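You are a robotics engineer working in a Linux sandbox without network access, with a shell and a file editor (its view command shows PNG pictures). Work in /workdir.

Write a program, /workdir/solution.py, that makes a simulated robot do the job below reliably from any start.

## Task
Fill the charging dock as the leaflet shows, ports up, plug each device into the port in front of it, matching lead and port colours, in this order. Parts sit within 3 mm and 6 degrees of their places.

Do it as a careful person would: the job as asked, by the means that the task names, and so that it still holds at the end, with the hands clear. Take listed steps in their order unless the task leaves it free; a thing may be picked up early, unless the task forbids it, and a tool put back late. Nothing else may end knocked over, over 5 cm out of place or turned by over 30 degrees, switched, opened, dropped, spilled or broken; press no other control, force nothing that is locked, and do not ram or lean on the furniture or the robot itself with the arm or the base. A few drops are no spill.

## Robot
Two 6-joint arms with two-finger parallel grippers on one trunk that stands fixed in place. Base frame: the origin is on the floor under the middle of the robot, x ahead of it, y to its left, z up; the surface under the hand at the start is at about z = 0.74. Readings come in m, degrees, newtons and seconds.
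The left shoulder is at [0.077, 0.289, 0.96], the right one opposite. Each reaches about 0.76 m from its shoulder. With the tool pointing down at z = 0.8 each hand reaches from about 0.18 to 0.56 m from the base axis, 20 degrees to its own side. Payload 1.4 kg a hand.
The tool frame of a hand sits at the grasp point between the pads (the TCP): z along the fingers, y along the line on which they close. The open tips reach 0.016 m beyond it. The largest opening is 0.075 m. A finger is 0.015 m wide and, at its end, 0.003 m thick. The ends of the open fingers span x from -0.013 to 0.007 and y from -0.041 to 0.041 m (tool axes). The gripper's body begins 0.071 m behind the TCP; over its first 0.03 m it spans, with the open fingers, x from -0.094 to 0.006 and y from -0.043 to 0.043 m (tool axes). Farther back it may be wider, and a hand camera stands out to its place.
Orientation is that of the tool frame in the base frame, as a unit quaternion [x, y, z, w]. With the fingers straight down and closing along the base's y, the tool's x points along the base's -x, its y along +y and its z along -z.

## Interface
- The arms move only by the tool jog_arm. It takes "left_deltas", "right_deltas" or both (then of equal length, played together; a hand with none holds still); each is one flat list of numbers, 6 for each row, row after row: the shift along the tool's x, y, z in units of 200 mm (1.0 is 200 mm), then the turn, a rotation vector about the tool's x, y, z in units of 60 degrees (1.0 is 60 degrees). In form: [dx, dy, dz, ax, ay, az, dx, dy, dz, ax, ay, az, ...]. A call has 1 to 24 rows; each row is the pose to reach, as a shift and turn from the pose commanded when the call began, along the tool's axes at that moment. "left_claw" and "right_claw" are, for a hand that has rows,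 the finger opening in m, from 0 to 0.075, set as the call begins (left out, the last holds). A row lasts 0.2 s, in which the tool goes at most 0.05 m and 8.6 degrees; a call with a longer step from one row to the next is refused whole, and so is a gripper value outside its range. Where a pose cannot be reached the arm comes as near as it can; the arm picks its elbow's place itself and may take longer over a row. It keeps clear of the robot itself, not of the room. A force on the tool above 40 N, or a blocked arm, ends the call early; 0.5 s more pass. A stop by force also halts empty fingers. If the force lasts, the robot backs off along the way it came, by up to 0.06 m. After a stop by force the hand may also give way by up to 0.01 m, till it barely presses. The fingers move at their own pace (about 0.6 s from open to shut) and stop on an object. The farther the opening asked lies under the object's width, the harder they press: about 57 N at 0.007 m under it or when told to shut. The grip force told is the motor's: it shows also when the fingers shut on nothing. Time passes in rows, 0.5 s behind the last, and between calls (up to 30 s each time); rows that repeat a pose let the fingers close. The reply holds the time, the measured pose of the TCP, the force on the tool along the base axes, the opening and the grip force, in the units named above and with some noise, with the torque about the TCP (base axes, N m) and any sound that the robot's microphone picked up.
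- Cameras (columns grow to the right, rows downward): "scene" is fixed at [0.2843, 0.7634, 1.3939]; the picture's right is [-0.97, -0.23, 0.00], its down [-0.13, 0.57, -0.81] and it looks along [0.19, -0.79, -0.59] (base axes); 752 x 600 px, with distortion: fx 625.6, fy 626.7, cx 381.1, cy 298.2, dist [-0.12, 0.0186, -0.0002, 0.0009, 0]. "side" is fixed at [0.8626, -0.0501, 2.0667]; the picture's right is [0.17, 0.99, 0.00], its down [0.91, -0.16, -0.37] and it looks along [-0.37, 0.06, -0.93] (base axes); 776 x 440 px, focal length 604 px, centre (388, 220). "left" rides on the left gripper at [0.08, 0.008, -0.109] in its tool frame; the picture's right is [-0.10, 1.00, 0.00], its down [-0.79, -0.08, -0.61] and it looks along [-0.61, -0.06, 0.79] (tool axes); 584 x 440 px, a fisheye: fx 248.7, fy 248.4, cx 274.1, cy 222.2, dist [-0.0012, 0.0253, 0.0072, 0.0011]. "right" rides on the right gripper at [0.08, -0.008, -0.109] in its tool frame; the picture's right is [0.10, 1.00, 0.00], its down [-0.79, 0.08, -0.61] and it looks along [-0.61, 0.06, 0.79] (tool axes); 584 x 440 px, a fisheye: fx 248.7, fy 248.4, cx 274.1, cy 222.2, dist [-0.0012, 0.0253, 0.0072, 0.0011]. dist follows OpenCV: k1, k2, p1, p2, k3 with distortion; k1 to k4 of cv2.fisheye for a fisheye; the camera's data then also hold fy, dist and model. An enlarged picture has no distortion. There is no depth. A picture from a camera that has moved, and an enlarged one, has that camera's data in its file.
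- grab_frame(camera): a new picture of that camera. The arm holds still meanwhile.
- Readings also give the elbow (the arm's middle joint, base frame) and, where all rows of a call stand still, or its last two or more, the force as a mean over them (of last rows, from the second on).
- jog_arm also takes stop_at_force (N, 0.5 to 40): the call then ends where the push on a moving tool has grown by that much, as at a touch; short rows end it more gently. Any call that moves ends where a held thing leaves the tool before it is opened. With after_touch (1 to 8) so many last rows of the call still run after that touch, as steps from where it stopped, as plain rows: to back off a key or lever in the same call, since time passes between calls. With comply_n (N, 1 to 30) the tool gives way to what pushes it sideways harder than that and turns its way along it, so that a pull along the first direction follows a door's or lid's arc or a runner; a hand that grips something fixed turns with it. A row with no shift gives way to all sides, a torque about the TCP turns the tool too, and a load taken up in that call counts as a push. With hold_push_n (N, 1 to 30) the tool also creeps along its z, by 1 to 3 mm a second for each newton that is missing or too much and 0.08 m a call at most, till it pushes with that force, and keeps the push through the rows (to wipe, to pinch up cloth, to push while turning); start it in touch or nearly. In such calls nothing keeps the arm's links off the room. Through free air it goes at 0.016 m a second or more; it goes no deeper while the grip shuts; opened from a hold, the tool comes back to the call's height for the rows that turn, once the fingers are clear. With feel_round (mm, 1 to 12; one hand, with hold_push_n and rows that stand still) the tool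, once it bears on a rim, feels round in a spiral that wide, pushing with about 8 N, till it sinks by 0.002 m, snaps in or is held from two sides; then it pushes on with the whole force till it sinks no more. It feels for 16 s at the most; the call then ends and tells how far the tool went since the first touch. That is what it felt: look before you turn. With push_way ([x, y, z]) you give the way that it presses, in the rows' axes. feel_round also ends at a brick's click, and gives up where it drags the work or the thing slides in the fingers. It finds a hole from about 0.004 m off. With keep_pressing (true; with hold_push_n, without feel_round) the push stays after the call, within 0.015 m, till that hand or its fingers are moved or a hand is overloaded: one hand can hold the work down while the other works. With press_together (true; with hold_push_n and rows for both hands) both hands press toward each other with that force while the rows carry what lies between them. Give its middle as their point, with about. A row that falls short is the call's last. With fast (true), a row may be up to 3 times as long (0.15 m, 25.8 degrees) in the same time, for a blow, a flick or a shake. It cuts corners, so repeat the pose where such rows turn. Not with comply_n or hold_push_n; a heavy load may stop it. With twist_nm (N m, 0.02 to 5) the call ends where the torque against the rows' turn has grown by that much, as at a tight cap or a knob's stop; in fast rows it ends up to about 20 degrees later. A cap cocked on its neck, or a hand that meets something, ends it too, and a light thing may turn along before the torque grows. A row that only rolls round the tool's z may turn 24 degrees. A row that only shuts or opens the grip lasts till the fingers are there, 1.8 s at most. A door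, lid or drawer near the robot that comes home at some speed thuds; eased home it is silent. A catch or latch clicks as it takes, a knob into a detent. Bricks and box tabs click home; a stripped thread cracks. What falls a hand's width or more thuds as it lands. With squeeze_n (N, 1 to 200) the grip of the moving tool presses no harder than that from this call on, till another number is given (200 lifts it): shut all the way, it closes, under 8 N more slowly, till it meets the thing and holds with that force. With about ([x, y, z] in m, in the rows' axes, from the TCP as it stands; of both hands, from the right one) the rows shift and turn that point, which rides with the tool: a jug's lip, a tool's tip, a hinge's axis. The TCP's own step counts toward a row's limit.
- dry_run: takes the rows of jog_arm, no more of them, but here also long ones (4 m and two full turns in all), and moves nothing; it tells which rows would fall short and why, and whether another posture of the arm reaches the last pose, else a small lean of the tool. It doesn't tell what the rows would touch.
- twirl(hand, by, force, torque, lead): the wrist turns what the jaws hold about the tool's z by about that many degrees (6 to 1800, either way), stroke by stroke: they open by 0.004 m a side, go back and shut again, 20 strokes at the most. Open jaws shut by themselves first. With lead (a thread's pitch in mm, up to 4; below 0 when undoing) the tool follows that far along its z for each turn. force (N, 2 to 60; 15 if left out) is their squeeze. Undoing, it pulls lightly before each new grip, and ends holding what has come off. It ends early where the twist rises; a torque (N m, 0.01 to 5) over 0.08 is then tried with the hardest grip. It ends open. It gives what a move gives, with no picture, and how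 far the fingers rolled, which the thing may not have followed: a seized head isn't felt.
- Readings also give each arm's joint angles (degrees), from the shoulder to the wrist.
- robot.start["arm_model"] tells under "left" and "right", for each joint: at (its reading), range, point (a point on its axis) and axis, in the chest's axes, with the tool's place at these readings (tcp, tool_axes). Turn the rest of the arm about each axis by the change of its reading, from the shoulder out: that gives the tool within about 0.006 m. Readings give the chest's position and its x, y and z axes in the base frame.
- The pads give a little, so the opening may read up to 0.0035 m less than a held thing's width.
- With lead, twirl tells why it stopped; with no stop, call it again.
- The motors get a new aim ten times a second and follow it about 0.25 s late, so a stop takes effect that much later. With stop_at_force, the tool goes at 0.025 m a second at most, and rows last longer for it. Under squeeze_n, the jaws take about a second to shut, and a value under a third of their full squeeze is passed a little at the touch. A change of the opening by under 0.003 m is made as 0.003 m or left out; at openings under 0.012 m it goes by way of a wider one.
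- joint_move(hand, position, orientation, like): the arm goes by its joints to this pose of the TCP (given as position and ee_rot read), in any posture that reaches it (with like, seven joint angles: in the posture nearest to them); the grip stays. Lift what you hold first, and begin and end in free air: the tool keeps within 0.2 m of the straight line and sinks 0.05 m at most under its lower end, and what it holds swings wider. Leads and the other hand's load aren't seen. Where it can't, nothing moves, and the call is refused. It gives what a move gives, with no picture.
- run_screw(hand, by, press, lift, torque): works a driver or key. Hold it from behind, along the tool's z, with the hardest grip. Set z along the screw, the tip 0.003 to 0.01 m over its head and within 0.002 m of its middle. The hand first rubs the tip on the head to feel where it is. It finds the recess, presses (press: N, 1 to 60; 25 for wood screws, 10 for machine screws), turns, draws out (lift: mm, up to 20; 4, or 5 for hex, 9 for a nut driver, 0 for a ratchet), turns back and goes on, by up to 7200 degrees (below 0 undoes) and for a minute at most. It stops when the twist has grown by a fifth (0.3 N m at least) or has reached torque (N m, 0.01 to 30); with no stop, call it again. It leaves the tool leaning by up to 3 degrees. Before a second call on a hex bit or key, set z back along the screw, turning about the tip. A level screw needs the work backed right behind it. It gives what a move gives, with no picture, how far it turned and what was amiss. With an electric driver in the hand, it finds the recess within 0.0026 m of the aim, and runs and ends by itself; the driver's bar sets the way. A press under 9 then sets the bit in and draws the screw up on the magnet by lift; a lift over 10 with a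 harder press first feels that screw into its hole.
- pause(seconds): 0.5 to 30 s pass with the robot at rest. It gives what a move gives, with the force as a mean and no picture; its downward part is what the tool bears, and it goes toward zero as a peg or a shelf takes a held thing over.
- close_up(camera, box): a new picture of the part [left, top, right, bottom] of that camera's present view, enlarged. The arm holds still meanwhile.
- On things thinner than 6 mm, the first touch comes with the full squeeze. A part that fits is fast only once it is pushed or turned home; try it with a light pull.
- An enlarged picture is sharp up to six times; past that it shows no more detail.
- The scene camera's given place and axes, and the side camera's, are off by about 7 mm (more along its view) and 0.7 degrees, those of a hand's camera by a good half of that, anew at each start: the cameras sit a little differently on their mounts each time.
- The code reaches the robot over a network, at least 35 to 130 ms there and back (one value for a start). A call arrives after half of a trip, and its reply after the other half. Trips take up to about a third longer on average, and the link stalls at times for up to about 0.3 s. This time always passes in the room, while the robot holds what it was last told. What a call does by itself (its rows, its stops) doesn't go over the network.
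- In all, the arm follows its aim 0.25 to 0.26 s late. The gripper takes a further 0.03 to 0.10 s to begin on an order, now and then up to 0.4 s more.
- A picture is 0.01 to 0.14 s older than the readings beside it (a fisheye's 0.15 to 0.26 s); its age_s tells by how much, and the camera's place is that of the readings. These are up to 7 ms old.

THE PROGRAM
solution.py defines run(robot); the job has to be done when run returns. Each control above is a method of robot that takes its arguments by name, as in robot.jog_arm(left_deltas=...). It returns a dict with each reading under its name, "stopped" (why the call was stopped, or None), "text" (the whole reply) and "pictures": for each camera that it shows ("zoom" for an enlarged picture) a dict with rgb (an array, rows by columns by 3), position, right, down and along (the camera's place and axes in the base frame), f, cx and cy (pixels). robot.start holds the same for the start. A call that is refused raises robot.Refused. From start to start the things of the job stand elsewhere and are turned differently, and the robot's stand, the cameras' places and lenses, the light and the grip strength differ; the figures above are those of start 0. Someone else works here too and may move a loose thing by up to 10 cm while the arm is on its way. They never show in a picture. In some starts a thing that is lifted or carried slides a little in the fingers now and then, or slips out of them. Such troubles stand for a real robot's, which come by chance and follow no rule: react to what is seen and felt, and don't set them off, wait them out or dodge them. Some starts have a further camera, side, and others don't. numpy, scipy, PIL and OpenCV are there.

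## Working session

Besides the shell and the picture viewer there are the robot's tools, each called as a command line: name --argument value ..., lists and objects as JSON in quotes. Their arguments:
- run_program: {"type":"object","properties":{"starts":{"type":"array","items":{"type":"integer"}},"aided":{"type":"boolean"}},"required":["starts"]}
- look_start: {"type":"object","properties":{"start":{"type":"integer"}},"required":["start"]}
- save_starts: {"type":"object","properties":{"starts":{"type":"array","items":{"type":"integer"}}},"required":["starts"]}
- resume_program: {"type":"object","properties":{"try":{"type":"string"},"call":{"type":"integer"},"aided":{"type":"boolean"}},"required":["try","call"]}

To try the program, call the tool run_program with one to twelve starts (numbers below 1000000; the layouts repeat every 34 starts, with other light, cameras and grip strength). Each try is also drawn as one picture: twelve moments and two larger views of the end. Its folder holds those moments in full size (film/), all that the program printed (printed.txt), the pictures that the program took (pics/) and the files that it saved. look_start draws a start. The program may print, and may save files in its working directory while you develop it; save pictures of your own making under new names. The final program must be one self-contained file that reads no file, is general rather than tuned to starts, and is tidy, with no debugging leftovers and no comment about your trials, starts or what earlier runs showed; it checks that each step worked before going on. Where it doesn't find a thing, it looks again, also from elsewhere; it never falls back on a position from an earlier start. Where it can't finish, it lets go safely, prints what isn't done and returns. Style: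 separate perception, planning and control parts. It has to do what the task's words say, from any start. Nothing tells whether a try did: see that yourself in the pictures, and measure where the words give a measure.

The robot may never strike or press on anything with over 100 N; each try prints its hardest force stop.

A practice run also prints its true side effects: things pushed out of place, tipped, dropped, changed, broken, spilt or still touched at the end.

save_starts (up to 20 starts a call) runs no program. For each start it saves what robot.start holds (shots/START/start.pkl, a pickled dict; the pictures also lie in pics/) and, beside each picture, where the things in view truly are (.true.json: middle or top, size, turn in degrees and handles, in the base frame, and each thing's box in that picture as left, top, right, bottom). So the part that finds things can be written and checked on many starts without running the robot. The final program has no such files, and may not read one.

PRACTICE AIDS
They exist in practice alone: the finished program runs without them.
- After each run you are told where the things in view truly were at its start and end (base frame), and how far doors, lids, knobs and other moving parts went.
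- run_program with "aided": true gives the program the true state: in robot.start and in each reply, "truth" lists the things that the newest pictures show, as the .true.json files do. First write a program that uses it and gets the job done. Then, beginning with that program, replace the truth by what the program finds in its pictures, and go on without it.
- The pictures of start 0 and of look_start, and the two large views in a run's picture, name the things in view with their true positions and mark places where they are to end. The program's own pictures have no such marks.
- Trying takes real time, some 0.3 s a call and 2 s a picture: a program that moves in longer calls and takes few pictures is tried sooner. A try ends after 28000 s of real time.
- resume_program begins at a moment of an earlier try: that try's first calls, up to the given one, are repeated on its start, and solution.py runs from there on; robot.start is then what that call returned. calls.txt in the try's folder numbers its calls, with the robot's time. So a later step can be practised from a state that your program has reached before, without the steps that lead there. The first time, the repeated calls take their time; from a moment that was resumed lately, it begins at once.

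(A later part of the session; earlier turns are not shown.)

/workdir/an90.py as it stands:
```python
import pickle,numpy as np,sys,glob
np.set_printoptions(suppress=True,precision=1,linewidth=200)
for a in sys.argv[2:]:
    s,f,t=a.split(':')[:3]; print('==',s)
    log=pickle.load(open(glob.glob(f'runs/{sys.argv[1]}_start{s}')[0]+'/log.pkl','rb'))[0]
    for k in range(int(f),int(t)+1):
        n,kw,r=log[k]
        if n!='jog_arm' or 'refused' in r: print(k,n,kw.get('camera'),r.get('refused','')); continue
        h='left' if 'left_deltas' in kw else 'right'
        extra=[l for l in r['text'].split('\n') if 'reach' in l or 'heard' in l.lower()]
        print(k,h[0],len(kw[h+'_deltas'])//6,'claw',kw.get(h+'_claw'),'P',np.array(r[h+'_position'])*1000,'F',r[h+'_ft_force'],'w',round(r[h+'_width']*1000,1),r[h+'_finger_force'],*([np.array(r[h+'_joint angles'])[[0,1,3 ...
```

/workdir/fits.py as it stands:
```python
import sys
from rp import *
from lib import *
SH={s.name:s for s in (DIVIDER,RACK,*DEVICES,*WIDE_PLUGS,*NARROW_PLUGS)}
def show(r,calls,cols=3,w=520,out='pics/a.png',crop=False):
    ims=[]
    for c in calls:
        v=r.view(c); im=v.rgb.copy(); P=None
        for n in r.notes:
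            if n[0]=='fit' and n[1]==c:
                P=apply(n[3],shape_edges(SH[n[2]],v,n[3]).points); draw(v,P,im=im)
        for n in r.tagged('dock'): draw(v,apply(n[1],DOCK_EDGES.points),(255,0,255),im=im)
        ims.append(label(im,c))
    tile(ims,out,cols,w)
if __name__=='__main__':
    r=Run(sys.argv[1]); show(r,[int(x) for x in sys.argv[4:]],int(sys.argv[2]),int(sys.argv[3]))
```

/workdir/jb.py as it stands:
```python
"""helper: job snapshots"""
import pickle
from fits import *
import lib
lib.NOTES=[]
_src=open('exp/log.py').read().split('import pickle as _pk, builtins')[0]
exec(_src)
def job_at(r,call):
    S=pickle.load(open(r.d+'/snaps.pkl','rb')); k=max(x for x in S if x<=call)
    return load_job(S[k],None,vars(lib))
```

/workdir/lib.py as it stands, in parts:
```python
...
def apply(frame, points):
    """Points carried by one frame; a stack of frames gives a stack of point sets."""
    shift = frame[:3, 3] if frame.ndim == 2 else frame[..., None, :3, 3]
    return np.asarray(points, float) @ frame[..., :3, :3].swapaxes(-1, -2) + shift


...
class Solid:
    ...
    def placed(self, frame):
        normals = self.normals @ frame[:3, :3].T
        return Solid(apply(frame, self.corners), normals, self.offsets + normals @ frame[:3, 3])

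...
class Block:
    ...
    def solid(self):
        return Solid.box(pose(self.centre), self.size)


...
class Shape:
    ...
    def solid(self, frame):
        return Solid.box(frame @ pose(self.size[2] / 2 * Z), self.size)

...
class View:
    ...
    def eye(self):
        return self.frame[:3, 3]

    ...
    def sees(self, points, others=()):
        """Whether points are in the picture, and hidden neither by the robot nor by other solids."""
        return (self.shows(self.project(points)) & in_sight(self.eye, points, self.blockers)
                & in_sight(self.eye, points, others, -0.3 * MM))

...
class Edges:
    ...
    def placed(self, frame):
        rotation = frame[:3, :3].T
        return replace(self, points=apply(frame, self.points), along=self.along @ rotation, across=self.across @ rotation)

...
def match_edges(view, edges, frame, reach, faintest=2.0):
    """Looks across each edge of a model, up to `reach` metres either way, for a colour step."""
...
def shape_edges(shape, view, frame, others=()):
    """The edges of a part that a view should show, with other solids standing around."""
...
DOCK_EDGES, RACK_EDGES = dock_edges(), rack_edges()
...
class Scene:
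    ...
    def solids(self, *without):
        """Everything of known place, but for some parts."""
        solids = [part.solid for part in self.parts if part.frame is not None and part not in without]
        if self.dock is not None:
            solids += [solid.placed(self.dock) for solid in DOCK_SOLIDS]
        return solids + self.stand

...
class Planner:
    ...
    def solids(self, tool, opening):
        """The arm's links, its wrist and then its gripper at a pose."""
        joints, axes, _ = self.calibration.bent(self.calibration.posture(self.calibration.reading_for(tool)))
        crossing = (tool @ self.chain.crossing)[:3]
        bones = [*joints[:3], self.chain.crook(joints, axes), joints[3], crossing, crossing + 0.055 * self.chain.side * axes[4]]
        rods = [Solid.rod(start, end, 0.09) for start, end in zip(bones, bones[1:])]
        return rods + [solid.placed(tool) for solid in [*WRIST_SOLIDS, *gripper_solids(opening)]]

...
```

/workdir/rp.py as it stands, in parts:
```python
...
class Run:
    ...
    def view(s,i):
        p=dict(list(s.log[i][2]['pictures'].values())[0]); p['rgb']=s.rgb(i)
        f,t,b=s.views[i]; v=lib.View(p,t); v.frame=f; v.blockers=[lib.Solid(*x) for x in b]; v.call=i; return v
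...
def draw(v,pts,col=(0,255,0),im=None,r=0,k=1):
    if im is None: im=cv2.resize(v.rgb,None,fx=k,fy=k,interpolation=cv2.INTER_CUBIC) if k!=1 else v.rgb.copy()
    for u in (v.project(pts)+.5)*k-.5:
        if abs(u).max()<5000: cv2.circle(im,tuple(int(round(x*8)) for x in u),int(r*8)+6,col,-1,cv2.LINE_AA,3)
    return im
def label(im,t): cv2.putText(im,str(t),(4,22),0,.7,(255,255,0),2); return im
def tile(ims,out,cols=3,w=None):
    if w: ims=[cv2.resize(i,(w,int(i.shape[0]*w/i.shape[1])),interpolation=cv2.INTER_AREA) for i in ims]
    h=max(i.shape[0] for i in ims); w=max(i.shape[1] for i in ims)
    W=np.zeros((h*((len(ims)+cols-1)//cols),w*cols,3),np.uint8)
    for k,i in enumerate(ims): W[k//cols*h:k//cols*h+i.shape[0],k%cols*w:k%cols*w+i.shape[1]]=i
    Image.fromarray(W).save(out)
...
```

```bash
cd /workdir && sed -n 95,293p src/20_view.py
```

```text
        values = cv2.remap(layer, padded[..., 0], padded[..., 1], cv2.INTER_LINEAR)
        values = values.reshape((-1,) + layer.shape[2:])[:len(flat)]
        return values.reshape(pixels.shape[:-1] + layer.shape[2:])

    def table_colour(self):
        """The commonest light colour among the pixels that look at the work area."""
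        pixels = self.project(level_grid((0.2, 0.7), (-0.55, 0.5), TABLE_Z, 0.006))
        colours = self.sample(pixels[self.shows(pixels)])
        if len(colours) < 30:
            colours = self.image[::6, ::6].reshape(-1, 3)
        light = colours[colours[:, 1] > 0.6 * np.percentile(colours[:, 1], 90)]
        return np.maximum(np.median(light, axis=0), 1.0)


def level_grid(xs, ys, z, step):
    x, y = np.meshgrid(np.arange(*xs, step), np.arange(*ys, step), indexing="ij")
    return np.stack([x, y, np.full_like(x, z)], -1)


def likeness(ratios, name):
    """How much colours, as multiples of the table's, resemble a tint under some shading."""
    tint = TINTS[name]
    logs = np.log(np.maximum(ratios, 0.02) / tint.ratios)
    shade = logs.mean(-1)
    hue = np.sum((logs - shade[..., None]) ** 2, -1)
    plain = np.exp(-0.5 * (hue / tint.hue_spread ** 2 + (shade / tint.shade_spread) ** 2))
    return np.maximum(plain, likeness(ratios, f"shining {name}")) if f"shining {name}" in TINTS else plain


@dataclass
class Edges:
    """Points on edges, each with the edge's direction and a direction across it.

    `contrast` is the change of colour to expect when crossing that way, zero if unknown.
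    `inside` then names the tint that is left behind, if that is known. `inward` limits the
    search on that side, where another edge runs close by.
    """
    points: np.ndarray
    along: np.ndarray
    across: np.ndarray
    contrast: np.ndarray
    inside: np.ndarray
    inward: np.ndarray

    @staticmethod
    def line(start, end, across, inside="", outside="", step=2 * MM, inward=np.inf):
        start, end = np.asarray(start, float), np.asarray(end, float)
        count = max(3, int(np.linalg.norm(end - start) / step))
        points = start + (np.arange(count)[:, None] + 0.5) / count * (end - start)
        contrast = np.subtract(TINTS[outside].ratios, TINTS[inside].ratios) if outside else np.zeros(3)
        directions = (np.tile(unit(v), (count, 1)) for v in (end - start, across, contrast))
        return Edges(points, *directions, np.full(count, "" if outside else inside, "U12"), np.full(count, inward))

    @staticmethod
    def rectangle(centre, size, inside="", outside="", corner=MM, step=2 * MM):
        """The outline of a level rectangle, short of its corners."""
        sides = []
        for (out, run), sign in itertools.product(((0, 1), (1, 0)), (-1, 1)):
            middle = np.asarray(centre, float) + sign * size[out] / 2 * np.eye(3)[out]
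            half = (size[run] / 2 - corner) * np.eye(3)[run]
            sides.append(Edges.line(middle - half, middle + half, sign * np.eye(3)[out], inside, outside, step))
        return Edges.join(sides)

    @staticmethod
    def join(parts):
        return Edges(*(np.concatenate(column) for column in zip(*(vars(part).values() for part in parts))))

    def placed(self, frame):
        rotation = frame[:3, :3].T
        return replace(self, points=apply(frame, self.points), along=self.along @ rotation, across=self.across @ rotation)

    def __getitem__(self, chosen):
        return Edges(*(column[chosen] for column in vars(self).values()))


@dataclass
class Matches:
    """Where the edges of a model were found in one view."""
    view: View
    points: np.ndarray
    pixels: np.ndarray
    normals: np.ndarray
    weights: np.ndarray
    sought: int

    def errors(self, frame):
        return np.sum((self.view.project(apply(frame, self.points)) - self.pixels) * self.normals, -1)


def match_edges(view, edges, frame, reach, faintest=2.0):
    """Looks across each edge of a model, up to `reach` metres either way, for a colour step."""
    to_camera = inverse(view.frame) @ frame
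    points = apply(to_camera, edges.points)
    pixels = view.pixels(points)
    tangents = unit(view.pixels(apply(to_camera, edges.points + 0.2 * MM * edges.along)) - pixels)
    normals = tangents[:, ::-1] * [1, -1]
    outward = np.sum((view.pixels(apply(to_camera, edges.points + 0.2 * MM * edges.across)) - pixels) * normals, -1)
    normals = normals * np.where(outward < 0, -1, 1)[:, None]
    shown = view.shows(pixels, 4) & (points[:, 2] > 0.02) & in_sight(view.eye, apply(frame, edges.points), view.blockers)
    if not shown.any():
        return Matches(view, edges.points[shown], pixels[shown], normals[shown], np.zeros(0), 0)
    edges, pixels, tangents, normals = edges[shown], pixels[shown], tangents[shown], normals[shown]
    scale = view.focal[0] / np.median(np.linalg.norm(points[shown], axis=1))
    span = float(np.clip(reach * scale, 2.0, 70))
    offsets = np.arange(-np.ceil(span) - 1.5, np.ceil(span) + 1.6, 0.5)
    spots = pixels[:, None] + offsets[:, None] * normals[:, None]
    profile = sum(view.sample(spots + k * tangents[:, None]) for k in (-1.5, 0, 1.5)) / 3
    slope = profile[:, 2:] - profile[:, :-2]
    known = np.any(edges.contrast != 0, axis=1)
    strength = np.where(known[:, None], np.einsum("nkc,nc->nk", slope, edges.contrast),
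                        np.linalg.norm(slope, axis=-1))
    strength = strength * (view.shows(spots[:, 2:], 2) & view.shows(spots[:, :-2], 2))
    before, middle, after = strength[:, :-2], strength[:, 1:-1], strength[:, 2:]
    offsets = offsets[2:-2]
    peaks = (middle >= before) & (middle > after) & (middle > faintest) & (offsets > -1.5 - scale * edges.inward[:, None])
    merit = peaks * np.sqrt(np.maximum(middle, 0)) * np.exp(-0.5 * (offsets / (0.8 * span)) ** 2)
    for name in set(edges.inside) - {""}:
        own = edges.inside == name
        like = np.pad(likeness(profile[own] / view.table, name), ((0, 0), (3, 3)), "edge")
        merit[own] *= 0.1 + like[:, :-10] * (1 - 0.7 * like[:, 10:])
    rows, best = np.arange(len(merit)), merit.argmax(1)
    found = merit[rows, best] > 0
    before, middle, after = before[rows, best], middle[rows, best], after[rows, best]
    offset = offsets[best] + 0.25 * (before - after) / np.minimum(before - 2 * middle + after, -1e-6)
    weights = np.clip(middle / 8.0, 0.2, 1.0)
    return Matches(view, edges.points[found], (pixels + offset[:, None] * normals)[found],
                   normals[found], weights[found], len(found))


@dataclass
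class Fit:
    """A fitted pose, the information on its nudges, and how well the edges bear it out."""
    frame: np.ndarray
    information: np.ndarray
    support: float
    count: int


def fit_pose(views, model, guess, prior, reaches, start=None, edge_noise=1.8):
    """Moves a model from its guessed pose onto the edges of the views.

    `model(view, frame)` gives the edges to expect, `prior` the standard deviations of the
    guess along its own axes, `reaches` the search width of each round in metres.
    """
    frame = guess if start is None else start
    steps = np.diag([1e-5] * 3 + [1e-4] * 3)
    stiffness = np.diag(1 / np.asarray(prior) ** 2)
    for reach in reaches:
        found = [match_edges(view, model(view, frame), frame, reach) for view in views]
        weights = np.concatenate([m.weights for m in found])
        if len(weights) < 8:
            return Fit(frame, np.zeros((6, 6)), 0.0, 0)
        widths = np.concatenate([np.full(len(m.weights), reach * m.view.focal[0] / np.linalg.norm(
            m.view.eye - frame[:3, 3])) for m in found])
        for share in (0.6, 0.35, 0.2, 0.12):
            errors = np.concatenate([m.errors(frame) for m in found])
            slopes = np.stack([(np.concatenate([m.errors(nudged(frame, s)) for m in found]) - errors) / s.sum()
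                               for s in steps], 1)
            trust = weights / (1 + (errors / np.maximum(share * widths, 0.7)) ** 2) ** 2 / edge_noise ** 2
            information = slopes.T @ (slopes * trust[:, None])
            pull = stiffness @ gap(frame, guess) - slopes.T @ (trust * errors)
            frame = nudged(frame, np.linalg.solve(information + stiffness, pull))
    close = np.abs(np.concatenate([m.errors(frame) for m in found])) < np.maximum(0.15 * widths, 1.0)
    return Fit(frame, information, close.sum() / sum(m.sought for m in found), int(close.sum()))



def outline(block, eye):
    """The silhouette of a block with rounded edges, for an eye given in the block's part frame."""
    inner, sides = block.size / 2 - block.rounding, []
    for run, signs in itertools.product(range(3), itertools.product((-1, 1), repeat=2)):
        along, corner = np.eye(3)[run], np.roll(np.r_[0, signs], run)
        middle = block.centre + corner * inner
        across = unit(np.cross(along, eye - middle))
        across = across * np.sign(across @ corner)
        if np.all(across * corner >= 0):
            face = np.sum(block.size * np.abs(across) * ((eye - middle) * corner < 0))
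            middle, half = middle + block.rounding * across, inner[run] - 0.3 * MM
            sides.append(Edges.line(middle - half * along, middle + half * along, across, block.tint,
                                    step=max(half / 8, 0.2 * MM), inward=face / 2))
    return Edges.join(sides)


def socket_edges(shape):
    return Edges.rectangle(shape.size[2] * Z, SOCKET_RIM, corner=0.7 * MM, step=MM)


def shape_edges(shape, view, frame, others=()):
    """The edges of a part that a view should show, with other solids standing around."""
    eye = apply(inverse(frame), view.eye)
    parts = []
    for block in shape.blocks:
        edges = outline(block, eye)
        rest = [*shape.cover, *(other.solid() for other in shape.blocks if other is not block)]
        parts.append(edges[in_sight(eye, edges.points, rest, 0.0)])
    if shape.has_port and eye[2] > shape.size[2] + 10 * MM:
        parts.append(socket_edges(shape))
    edges = Edges.join(parts)
    return edges[in_sight(view.eye, apply(frame, edges.points), others, -0.5 * MM)]
```

```bash
cd /workdir && awk -F'[][]' '$2>=60 && $2<=300' runs/055_start114/out.txt | grep -v "home " | cut -c1-150; python3 an90.py 055 114:134:141 | cut -c1-200
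```

```text
[67] rack 0.76 0.81 [491.68 206.05 739.93] 27.259350055527484
[67] find speaker [(np.float64(1.57), array([658.39, 108.9 , 739.41]))]
[67] find slim battery pack [(np.float64(1.45), array([429.65,   4.77, 739.78])), (np.float64(0.47), array([799.81, 220.91, 739.87])), (np.float64(0.1
[67] find big battery pack [(np.float64(1.12), array([ 398.8 , -114.29,  739.82])), (np.float64(0.72), array([829.92, -50.72, 739.92])), (np.float64(0
[67] PICK divider 6.9 right [ 27.26 -53.    -0.  ] 0.016
[71]    anchor 0.6 76 [ 1.3   2.67  0.71  0.36 -0.53  0.03]
[71]   measure divider 0.93 41 0.71 [ 0.01  0.02  0.1   0.1  -0.08 -0.26]
[74]   gripped 4.1000000000000005 4.500000000000001 [ 2.6  4.  -0.2]
[75] PUT 0.3 True [ 557.02 -200.66  760.  ]
[79]    anchor 0.96 88 [ 0.14 -0.87  0.11 -0.04 -0.24 -0.1 ]
[80]    anchor 0.94 125 [ 0.25  0.35 -0.44  0.05 -0.03  0.14]
[80]   gauge divider 2 0.82 90 0.98 [-0.48  0.03  1.96  0.04  0.31 -0.44]
[80]   align [-1.2   0.7  11.3  -0.1   0.72 -0.6 ]
[85]    anchor 0.93 84 [ 0.5  -0.72 -0.25 -0.03 -0.05 -0.07]
[86]    anchor 0.92 107 [ 0.31  0.58 -0.51  0.02 -0.04  0.15]
[86]   gauge divider 2 0.78 86 0.96 [ 0.16 -0.04  0.08 -0.01 -0.03 -0.06]
[89]   tap [0. 0.] [ 0.16 -0.59 -2.37 -0.26 -0.07 -0.14] [-14.8  -1.5  13.8]
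[96]   tap [-0.9  0. ] [-0.74  0.29 -5.89 -0.05  0.18 -0.04] [-0.9 -0.2  1.5]
[97]   down [-0.17 -0.16 -0.74  0.05 -0.54  0.01] [-4.2 -0.1  9. ]
[101]    anchor 0.8 109 [-0.28  2.25  0.39  0.01  0.13  0.15]
[101]   measure divider 0.95 42 1.0 [ 0.06 -0.1   0.01  0.02 -0.41 -0.01]
[101] PICK divider 12.0 left [ 27.26 -40.    -0.  ] 0.016
[105]    anchor 0.72 115 [ 0.19  2.35 -1.34  0.07 -0.32  0.36]
[105]   measure divider 0.84 38 1.0 [-1.84  1.26  5.64 -3.02 15.7   2.57]
[105] PICK divider 12.0 left [ 31.39 -24.2   -2.89] 0.016
[107]    anchor 0.92 135 [-0.66 -0.82  0.36 -0.14  0.05 -0.14]
[107]   measure divider 0.64 29 1.0 [ 0.49 -0.88 -3.44  0.42  2.83 -1.67]
[110]   gripped 4.1000000000000005 4.500000000000001 [-0.6 -0.5 -0.6]
[111] PUT 5.9 False [556.77 -32.66 760.  ]
[114]    anchor 0.99 156 [-0.14  0.15 -0.1  -0.05 -0.12 -0.01]
[115]    anchor 0.94 204 [ 0.1  -0.17  0.05 -0.07  0.03 -0.03]
[115]   gauge divider 2 0.7 76 1.0 [  2.28   0.37  -0.31   0.48 -18.37   0.28]
[115]   align [  1.42   0.19   8.97   0.97 -18.07   0.05]
[117]    anchor 0.26 61 [-1.69 -5.76 -3.36  0.19  0.37 -0.7 ]
[118]    anchor 0.94 244 [-0.06 -0.32  0.1   0.05  0.04  0.05]
[118]   gauge divider 2 0.69 69 1.0 [-5.95  0.11  2.44 -0.3   0.45 -0.11]
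[118]   align [-47.36  26.95   4.27  -0.26  -0.21   0.05]
[120]    anchor 0.92 202 [-7.93 -5.76  0.35  0.14  0.01 -0.75]
[121]    anchor 0.93 232 [-0.05 -0.66  0.37 -0.01  0.03  0.02]
[121]   gauge divider 2 0.58 65 1.0 [-1.34  0.01 -2.52 -0.06 -0.01 -0.15]
[121]   align [-39.43  33.37   0.46  -0.56  -0.34   0.67]
[126]    anchor 0.94 217 [-2.43 -2.43 -2.6  -0.09  0.48 -0.25]
[127]    anchor 0.94 242 [-0.07 -0.72  0.42  0.01  0.03  0.03]
[127]   gauge divider 2 0.69 75 1.0 [ 5.85 -0.01  0.55  0.46  1.89  0.24]
[132]   tap [0. 0.] [-18.08  26.66 -11.46   1.31  -3.01   0.25] [ 2.8  8.1 24.3]
[133]   down [-2.81 21.97 -8.98  0.46 -5.56  0.69] [ 5.1 10.6 17.9]
[137]    anchor 0.42 56 [-2.91  4.18  2.12 -0.04 -0.03  0.41]
[137]   measure divider 0.0 0 0.0 [-0.  0.  0.  0.  0. -0.]
[138] SETBACK the left arm was stopped: stopped in row 3 (left hand): the held thing left the tool; the commanded pose is now the measured one
[160] rack 0.75 0.61 [490.17 208.13 739.98] 27.498071003181856
[160] find speaker [(np.float64(1.49), array([657.33, 109.58, 740.12]))]
[160] find slim battery pack [(np.float64(1.38), array([430.29,   5.68, 739.78])), (np.float64(0.51), array([800.2 , 220.72, 739.99])), (np.float64(0.
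[160] find big battery pack [(np.float64(1.23), array([ 399.56, -113.84,  739.9 ])), (np.float64(0.61), array([797.83, 150.57, 739.84])), (np.float64(
[160] PICK divider 6.0 right [  0.09 -30.    -0.  ] 0.016
[163]    anchor 0.74 153 [ 0.96 -1.01  0.05 -0.01 -0.01 -0.14]
[163]   measure divider 0.27 13 0.69 [ 0.24 -1.04  7.2  -4.84 -3.82  0.53]
[165]    anchor 0.72 100 [-0.17  1.5   0.89  0.15 -0.18  0.02]
[165]   measure divider 0.49 21 0.94 [-0.16 -0.01 -3.15  0.07 -1.91 -4.47]
[167]    anchor 0.84 269 [-0.15  0.85  0.54  0.08 -0.01  0.06]
[167]   measure divider 0.0 0 0.92 [ 0.04  0.06  0.01 -0.33  0.06 -0.18]
[169]    anchor 0.81 219 [ 0.4   1.13 -0.12  0.03 -0.06  0.12]
[169]   measure divider 0.14 6 0.75 [ 0.06  0.07 -0.02  1.55  0.01  0.18]
[172]    anchor 0.86 243 [-0.25  0.02 -0.6  -0.07  0.12 -0.06]
[172]   measure divider 0.16 7 1.0 [ 0.02  0.1   0.    0.73 -0.01 -0.13]
[174]    anchor 0.92 302 [-0.1  -0.76  0.19 -0.1  -0.06 -0.1 ]
[174]   measure divider 0.3 15 0.92 [ 0.08  0.36  0.31  5.52 -0.12 -0.08]
[176]    anchor 0.93 243 [-0.33 -0.05 -0.48  0.02 -0.11 -0.03]
[176]   measure divider 0.45 20 1.0 [ 1.71  0.5  -1.11 -2.25 -4.58  0.53]
[176] SETBACK the divider is not where it was
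[196] rack 0.75 0.6 [490.49 207.99 739.97] 27.85300854226964
[196] find speaker [(np.float64(1.64), array([658.11, 109.1 , 739.7 ]))]
[196] find slim battery pack [(np.float64(1.34), array([430.37,   5.9 , 739.28])), (np.float64(0.38), array([797.7 , 217.9 , 739.92])), (np.float64(0.
[196] find big battery pack [(np.float64(1.18), array([ 399.39, -113.62,  739.39])), (np.float64(0.66), array([797.94, 150.51, 739.83])), (np.float64(
[196] find divider [(np.float64(0.75), array([587.51, -23.56, 754.19])), (np.float64(0.72), array([ 457.21, -183.67,  750.69])), (np.float64(0.65), ar
[198]   measure divider 0.85 23 1.0 [ 0.87 -1.54 -1.39  3.26  2.86  0.9 ]
[200]   measure divider 0.81 21 0.0 [  0.07 -25.58  -2.74 -17.68  -2.62   1.54]
[202]   measure divider 0.93 25 1.0 [ 3.14 -0.83 -2.78 -0.96 -5.73  0.53]
[205]   measure divider 0.96 27 0.0 [-4.48 -6.41 -2.4  11.77  0.11 -3.9 ]
[207]   measure divider 0.88 22 0.0 [-2.19 -0.03 -3.29 -7.53  5.94  2.14]
[209]   measure divider 0.91 21 0.0 [ 3.19 -1.39 -2.64 10.54 -1.93  3.91]
[209] PICK divider 12.0 left [ 27.85 -40.     0.  ] 0.016
[212]    anchor 0.7 124 [ 0.6  -0.91 -0.88  0.06 -0.09 -0.13]
[212]   measure divider 0.89 40 1.0 [ 0.13 -0.14 -0.34 -3.29 -1.47 -0.3 ]
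[215]   gripped 4.1000000000000005 4.500000000000001 [0.9 0.  0.1]
[216] PUT 5.9 False [556.77 -32.66 760.  ]
[219]    anchor 0.71 110 [-0.36 -0.26 -0.39  0.03 -0.1  -0.04]
[220]    anchor 0.76 154 [ 0.08 -0.22  0.05 -0.06  0.08 -0.05]
[220]   gauge divider 2 0.9 98 1.0 [ 0.16 -0.43  0.75  0.47  1.08 -1.17]
[220]   align [-0.01 -0.89 11.23  0.48  1.33 -0.99]
[225]    anchor 0.74 111 [-0.97 -0.59  0.08  0.    0.02 -0.08]
[226]    anchor 0.8 176 [ 0.09 -0.14  0.03 -0.07  0.07 -0.03]
[226]   gauge divider 2 0.77 82 1.0 [ 0.2   0.75 -0.44  0.4  -0.04  1.  ]
[231]   tap [0. 0.] [ 2.14 -1.34  2.76 -0.69 -1.19  0.18] [ 0.6 -1.1 12.2]
[240]   tap [-0.9  0. ] [ 2.04 -0.31  2.42 -0.18 -1.19  0.14] [ 0.  -2.3 12.5]
[249]   tap [0.45 0.78] [ 3.15  0.59  2.14 -0.32 -1.19  0.2 ] [-4.8  2.4 13.1]
[258]   tap [ 0.45 -0.78] [ 3.05 -2.02  2.22 -0.64 -1.08  0.07] [-0.4  0.6 13. ]
[267]   tap [0.9 0. ] [ 4.26 -0.9   2.09 -0.28 -1.09  0.09] [-5.8  4.1 11.8]
[276]   tap [-0.45  0.78] [ 2.86 -0.47  1.91 -0.35 -1.09 -0.05] [ 1.  -1.5 14.3]
[285]   tap [-0.45 -0.78] [ 2.05 -1.25  1.96 -0.37 -1.34  0.31] [-1.4  0.  12.7]
[287]    anchor 0.75 115 [ 0.77  1.26 -0.7  -0.02  0.07  0.11]
[288]    anchor 0.77 193 [ 0.03 -0.4   0.19 -0.07  0.08 -0.04]
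[288]   gauge divider 2 0.75 79 1.0 [-0.17  0.02 -0.09 -0.07  0.35  0.19]
[288]   align [-5.83  0.71  5.49  0.37  0.76  0.17]
[293]    anchor 0.72 107 [ 0.5   0.63 -0.24  0.05  0.04  0.03]
[294]    anchor 0.8 199 [ 0.02 -0.4   0.18 -0.07  0.06 -0.05]
[294]   gauge divider 2 0.75 79 1.0 [ 0.06  0.02 -0.02 -0.03 -0.02  0.05]
[299]   tap [0. 0.] [ 3.93 -1.69  2.49 -0.2  -1.33  0.27] [-1.6 -1.8 15. ]
== 114
134 l 5 claw None P [546.6 -24.7 798.7] F [4.5, 10.2, 16.6] w 4.2 53.5 
135 l 4 claw 0.0115 P [535.2 -28.2 790.5] F [1.2, 7.5, 10.4] w 12.5 7.7 
136 l 6 claw None P [497.  -28.4 807.3] F [3.5, 0.5, 0.1] w 11.8 2.9 
137 close_up left 
138 l 6 claw None P [524.3 -22.9 867.6] F [-0.5, -0.7, -0.5] w 11.2 0.1 stopped in row 3 (left hand): the held thing left the tool; the comman
139 l 5 claw None P [495.3 -22.7 926.1] F [4.5, -2.6, 0.2] w 11.2 0.1 
140 l 6 claw None P [408.4  44.2 988. ] F [-4.1, 2.8, -2.1] w 11.2 0.0 
141 grab_frame left 
```

```bash
cd /workdir && cat > an114.py <<'E'
import sys
from jb import *
np.set_printoptions(suppress=True,precision=2,linewidth=200)
lib.U=np.r_[[1000]*3,[57.3]*3]
ims=[]
for a in sys.argv[1:]:
    run,c=a.split(':'); c=int(c); r=Run(run); job=job_at(r,c); v=r.view(c); sc=job.scene
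    fit=[n for n in r.notes if n[0]=='fit' and n[1]==c][0]
    shape=SH[fit[2]]; others=[*sc.solids(),shape.solid(fit[3])]
    E=lib.DOCK_EDGES.placed(sc.dock); E=E[v.sees(E.points,others)]
    m=lib.match_edges(v,E,np.eye(4),1.5*lib.MM)
    im=v.rgb.copy(); im=(255*(im/255.)**0.6).astype(np.uint8)
    draw(v,E.points,(255,0,255),im=im)
    for p in m.pixels: cv2.circle(im,tuple(int(x) for x in p),3,(0,255,0),1)
    draw(v,apply(fit[3],shape_edges(shape,v,fit[3]).points),(255,255,0),im=im)
    ims.append(label(im,a))
tile(ims,'pics/a.png',2,760)
E
grep -n "gauge phone" runs/055_start108/out.txt | head -3; python3 an114.py 055_start106:375 055_start106:376 055_start108:378 055_start108:379 2>&1 | tail -3
```

```text
241:[371]   gauge phone 2 0.55 102 1.0 [ 2.42 -0.17 -0.61  0.05 -1.68 -0.14]
248:[377]   gauge phone 2 0.72 131 1.0 [-3.45 -0.8   0.52 -0.37  1.84 -0.07]
301:[436]   gauge phone 2 0.59 110 1.0 [ 3.13 -0.13  0.36 -0.03 -1.75 -0.15]
    p=dict(list(s.log[i][2]['pictures'].values())[0]); p['rgb']=s.rgb(i)
           ~~~~~~~~~~~~~~~~~~~~~~~~~~~~~~~~~~~~~~^^^
IndexError: list index out of range
```

```bash
cd /workdir && python3 an114.py 055_start106:375 055_start106:376 055_start108:376 055_start108:377 2>&1 | tail -3
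```

```text
(no output)
```

View /workdir/pics/a.png

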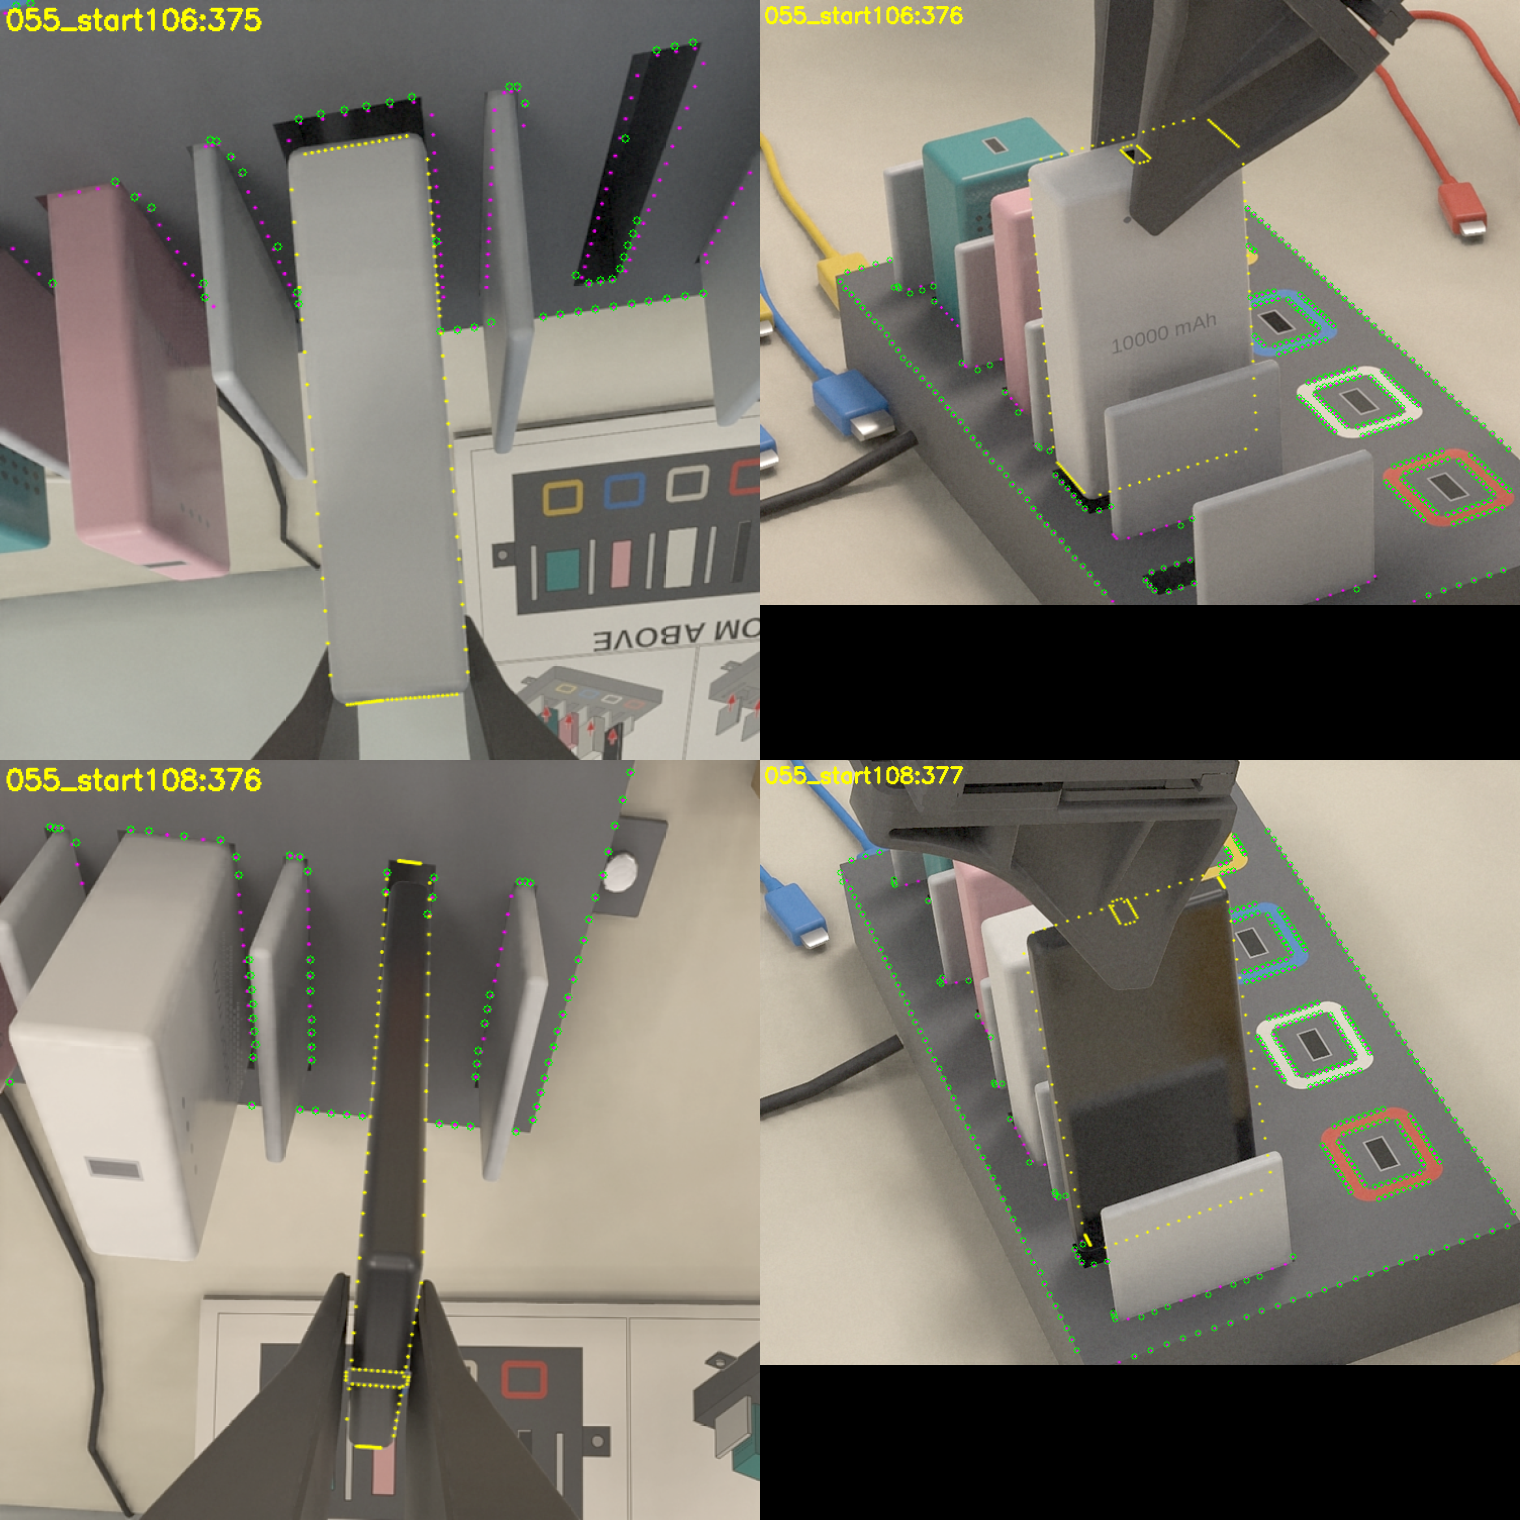

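```bash
cd /workdir && grep -E "SETBACK" runs/0{28,29,36,48,49,55}_start*/out.txt | grep -E "divider|phone|battery|speaker|free way" | sed 's/runs.//;s/.out.txt:.*SETBACK//' | uniq -c | awk '{printf "%s; ", $0}' | tr -s ' '; echo; echo; awk -F'[][]' '$2>=1780 && $2<=2250' runs/055_start110/out.txt | grep -vE "home |anchor|find |rack|gauge|align" | cut -c1-130 | head -70; python3 fits.py 055_start114 3 500 105 107 114
```

```text
 2 028_start36 no free way for the arm; 1 028_start36 the phone is not where it was; 1 028_start44 no way for the big battery pack; 2 028_start48 no free way for the arm; 2 028_start53 the phone is not in the hand as it should be; 2 036_start70 no free way for the arm; 2 048_start82 no free way for the arm; 2 048_start83 the divider is not in the hand as it should be; 1 048_start83 no free way for the arm; 2 048_start83 the divider is nowhere to be seen; 1 048_start83 the divider is not where it was; 1 048_start83 no way for the divider; 2 048_start83 the divider is nowhere to be seen; 1 048_start83 no way for the divider; 1 048_start83 the divider is nowhere to be seen; 11 048_start87 no free way for the arm; 2 049_start104 no free way for the arm; 1 049_start96 the divider does not go in; 1 049_start99 the divider is not in the hand as it should be; 1 049_start99 the divider is nowhere to be seen; 1 055_start106 the big battery pack does not go in; 10 055_start106 no free way for the arm; 3 055_start110 the divider does not go in; 4 055_start110 no way for the divider; 1 055_start110 the divider is not where it was; 1 055_start110 no way for the divider; 2 055_start110 no free way for the arm; 2 055_start112 no way for the big battery pack; 1 055_start114 the divider is not where it was; 5 055_start114 the divider does not go in; 2 055_start114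 no place for the divider; 2 055_start114 no way for the divider; 1 055_start117 the phone is not in the hand as it should be; 

[1785]   tap [-0.55  0.95] [ 2.68  0.37 -2.05 -0.02 -0.59  0.16] [-0.7  0.2  3.1]
[1792]   tap [-0.55 -0.95] [ 4.8  -0.31 -1.91  0.13 -1.    0.12] [-1.2  0.7  3.8]
[1804]   tap [0. 0.] [ 0.25 -0.34 -5.05 -0.14  0.34  0.02] [-0.4 -0.6  2.4]
[1805]   down [ 9.15  0.52  6.89  0.35 -3.24 -0.02] [1.  0.4 5.3]
[1818]   tap [0. 0.] [ 0.6  -0.48 -5.   -0.17  0.08 -0.26] [0.7 0.6 2. ]
[1819]   down [ 6.64 -0.1   4.11  0.03 -2.32 -0.23] [ 0.6 -0.5  4.9]
[1833]   tap [0. 0.] [-1.57 -0.46 -6.2  -0.13  0.05 -0.23] [-2.7 -0.3  0.8]
[1834]   down [ 6.08 -0.53  4.45  0.12 -2.5  -0.3 ] [-1.2  0.7  6.3]
[1847]   tap [0. 0.] [-0.37  0.84 -4.7  -0.08  0.31  0.03] [0.5 0.1 2.5]
[1848]   down [ 5.51 -0.09  5.   -0.18 -2.08 -0.1 ] [-1.  -0.5  6.1]
[1863]   tap [0. 0.] [ 0.01 -0.4  -4.51  0.02  0.09  0.13] [-0.6  0.2  2.3]
[1864]   down [ 2.65 -0.63  1.5   0.3  -1.35  0.04] [-0.6  0.1  4.1]
[1868]   measure divider 0.76 35 1.0 [-2.2  -0.99  1.71 -1.61 -0.75 -2.12]
[1868] PICK divider 10.7 left [-22.03 -30.     0.  ] 0.016
[1872]   measure divider 0.91 40 1.0 [-0.03 -0.29 -0.01 -0.24 -0.04  0.  ]
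[1875]   gripped 4.0 4.500000000000001 [ 0.7  0.  -1.4]
[1876] PUT 5.1 False [501.11 -29.63 760.  ]
[1889]   tap [0. 0.] [ 0.32 -0.02 -5.   -0.07  0.06 -0.01] [-0.8  0.6  0.9]
[1890]   down [-0.08  0.04 -0.49 -0.39 -0.53 -0.1 ] [ 4.2 -4.6  7.5]
[1894]   measure divider 0.82 36 1.0 [ 0.15  0.06  0.16  0.2   0.04 -0.12]
[1894] PICK divider 5.5 right [  0.03 -19.96   0.21] 0.016
[1900]   measure divider 0.86 38 1.0 [ 0.01 -0.09  0.02 -0.28 -0.04 -0.83]
[1904]   gripped 4.0 4.500000000000001 [ 1.7  0.3 -0.3]
[1905] PUT 0.3 True [ 501.76 -197.63  760.  ]
[1918]   tap [0. 0.] [-1.16 -1.12 -1.87 -0.14  0.39 -0.22] [-1.   0.4  8.7]
[1925]   tap [-0.9  0. ] [-1.53  0.27 -5.64 -0.04  0.17 -0.09] [-0.6 -0.5  1.5]
[1926]   down [-1.61 -0.04 -0.34  0.1  -0.52 -0.18] [2.9 0.2 8.9]
[1930]   measure divider 0.82 36 1.0 [ 0.05 -0.08  0.05 -0.89  0.05 -0.34]
[1930] PICK divider 7.2 left [-22.03 -53.     0.  ] 0.016
[1934]   measure divider 0.86 38 1.0 [-0.08 -0.34 -0.12 -0.03  0.21 -0.01]
[1937]   gripped 4.0 4.500000000000001 [ 0.4 -0.3  1.3]
[1938] PUT 0.4 True [ 501.55 -141.63  760.  ]
[1951]   tap [0. 0.] [-0.7  -1.42 -5.62 -0.05 -0.12 -0.08] [ 5.6 -7.5 -0.7]
[1952]   down [ 0.12 -0.05 -1.58 -0.4  -0.89  0.11] [ 3.  -6.4  2.3]
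[1956]   measure divider 0.74 31 1.0 [ 0.02 -0.48 -0.06 -2.19 -0.38 -0.01]
[1956] PICK divider 14.5 left [-112.03  -40.     -0.  ] 0.016
[1960]   measure divider 0.92 48 0.0 [ 0.28  0.12  0.21 -0.13  0.09 -0.16]
[1963]   gripped 55.0 55.5 [ 1.1  0.3 -0.4]
[1964] PUT 5.2 False [501.11 -29.63 760.  ]
[1977]   tap [0. 0.] [-0.35 -1.39 -4.54 -0.21  0.27 -0.06] [-3.4  1.7  0.3]
[1978]   down [-0.67 -0.87 -0.55 -0.92 -0.11 -0.15] [ 2.6 -1.1  5.4]
[1982]   measure divider 0.86 43 0.88 [ 0.37  0.15  0.25 -1.23 -0.04 -0.44]
[1982] PICK divider 5.6 right [  0.23 -20.04  -1.3 ] 0.016
[1987]   measure divider 0.89 39 1.0 [-0.11 -0.23 -0.08  0.6  -0.03 -0.23]
[1990]   gripped 4.0 4.500000000000001 [-2.7 -1.8  1.4]
[1991] PUT 0.3 True [501.33 -85.63 760.  ]
[2004]   tap [0. 0.] [ 0.68 -0.32 -5.33  0.02  0.26 -0.11] [0.1 0.6 1.7]
[2005]   down [ 0.02  0.34 -1.03  0.37 -0.31 -0.04] [5.2 2.5 7.5]
[2009]   measure divider 0.8 35 1.0 [ 0.07 -0.03  0.05  0.06  0.09 -0.07]
[2009] SETBACK no way for the divider
[2034]   measure slim battery pack 0.88 106 0.91 [ 1.35 -1.83 -1.7  -0.56  0.1   0.55]
[2036]   measure slim battery pack 0.76 91 0.97 [-0.75  3.01 -0.5   0.34 -0.08 -0.29]
[2038]   measure slim battery pack 0.87 104 1.0 [-3.16 -3.48  0.39 -0.01 -0.37  0.73]
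[2041]   measure divider 0.74 55 0.97 [13.42 -3.96  0.08 -5.93 -0.52  1.73]
[2043]   measure divider 0.81 60 1.0 [ 6.42 14.86  0.36  0.45 -0.05  0.8 ]
[2045]   measure divider 0.56 36 1.0 [-21.54 -13.68  -2.     0.41  -0.61  -5.84]
[2045] SETBACK no way for the divider
[2067]   measure divider 0.8 59 0.94 [14.65 -2.71  0.7  -2.63  0.19  1.84]
[2069]   measure divider 0.8 59 0.84 [14.36  0.44 11.1  -1.26 -8.94 -4.11]
[2071]   measure divider 0.36 27 0.45 [-0.32  1.25 -0.65  1.95  0.16 -0.26]
[2071] SETBACK no way for the divider
[2093]   measure divider 0.88 65 1.0 [14.03  3.53 -0.32 -0.4   0.03 -1.6 ]
[2095]   measure divider 0.74 49 1.0 [ -7.39 -17.9    5.88   0.39  -0.36   1.35]
[2097]   measure divider 0.76 56 1.0 [15.43 21.05 11.03  1.05 -1.59  0.69]
[2097] SETBACK no way for the divider
[2119]   measure divider 0.91 67 1.0 [15.01 -3.45 -2.65 -4.79 -1.68 -1.49]
[2121]   measure divider 0.77 57 1.0 [ -8.46 -11.13  -0.42  -5.49  -2.37   8.98]
[2123]   measure divider 0.72 53 0.8 [-19.32  -0.15  16.64  -6.89   8.77  -7.09]
[2123] PICK divider 20.0 right [-16.59 -49.08  -0.06] 0.016
[2126]   measure divider 0.77 43 0.84 [ 4.6  12.82 24.73  8.93 -7.18  0.67]
```

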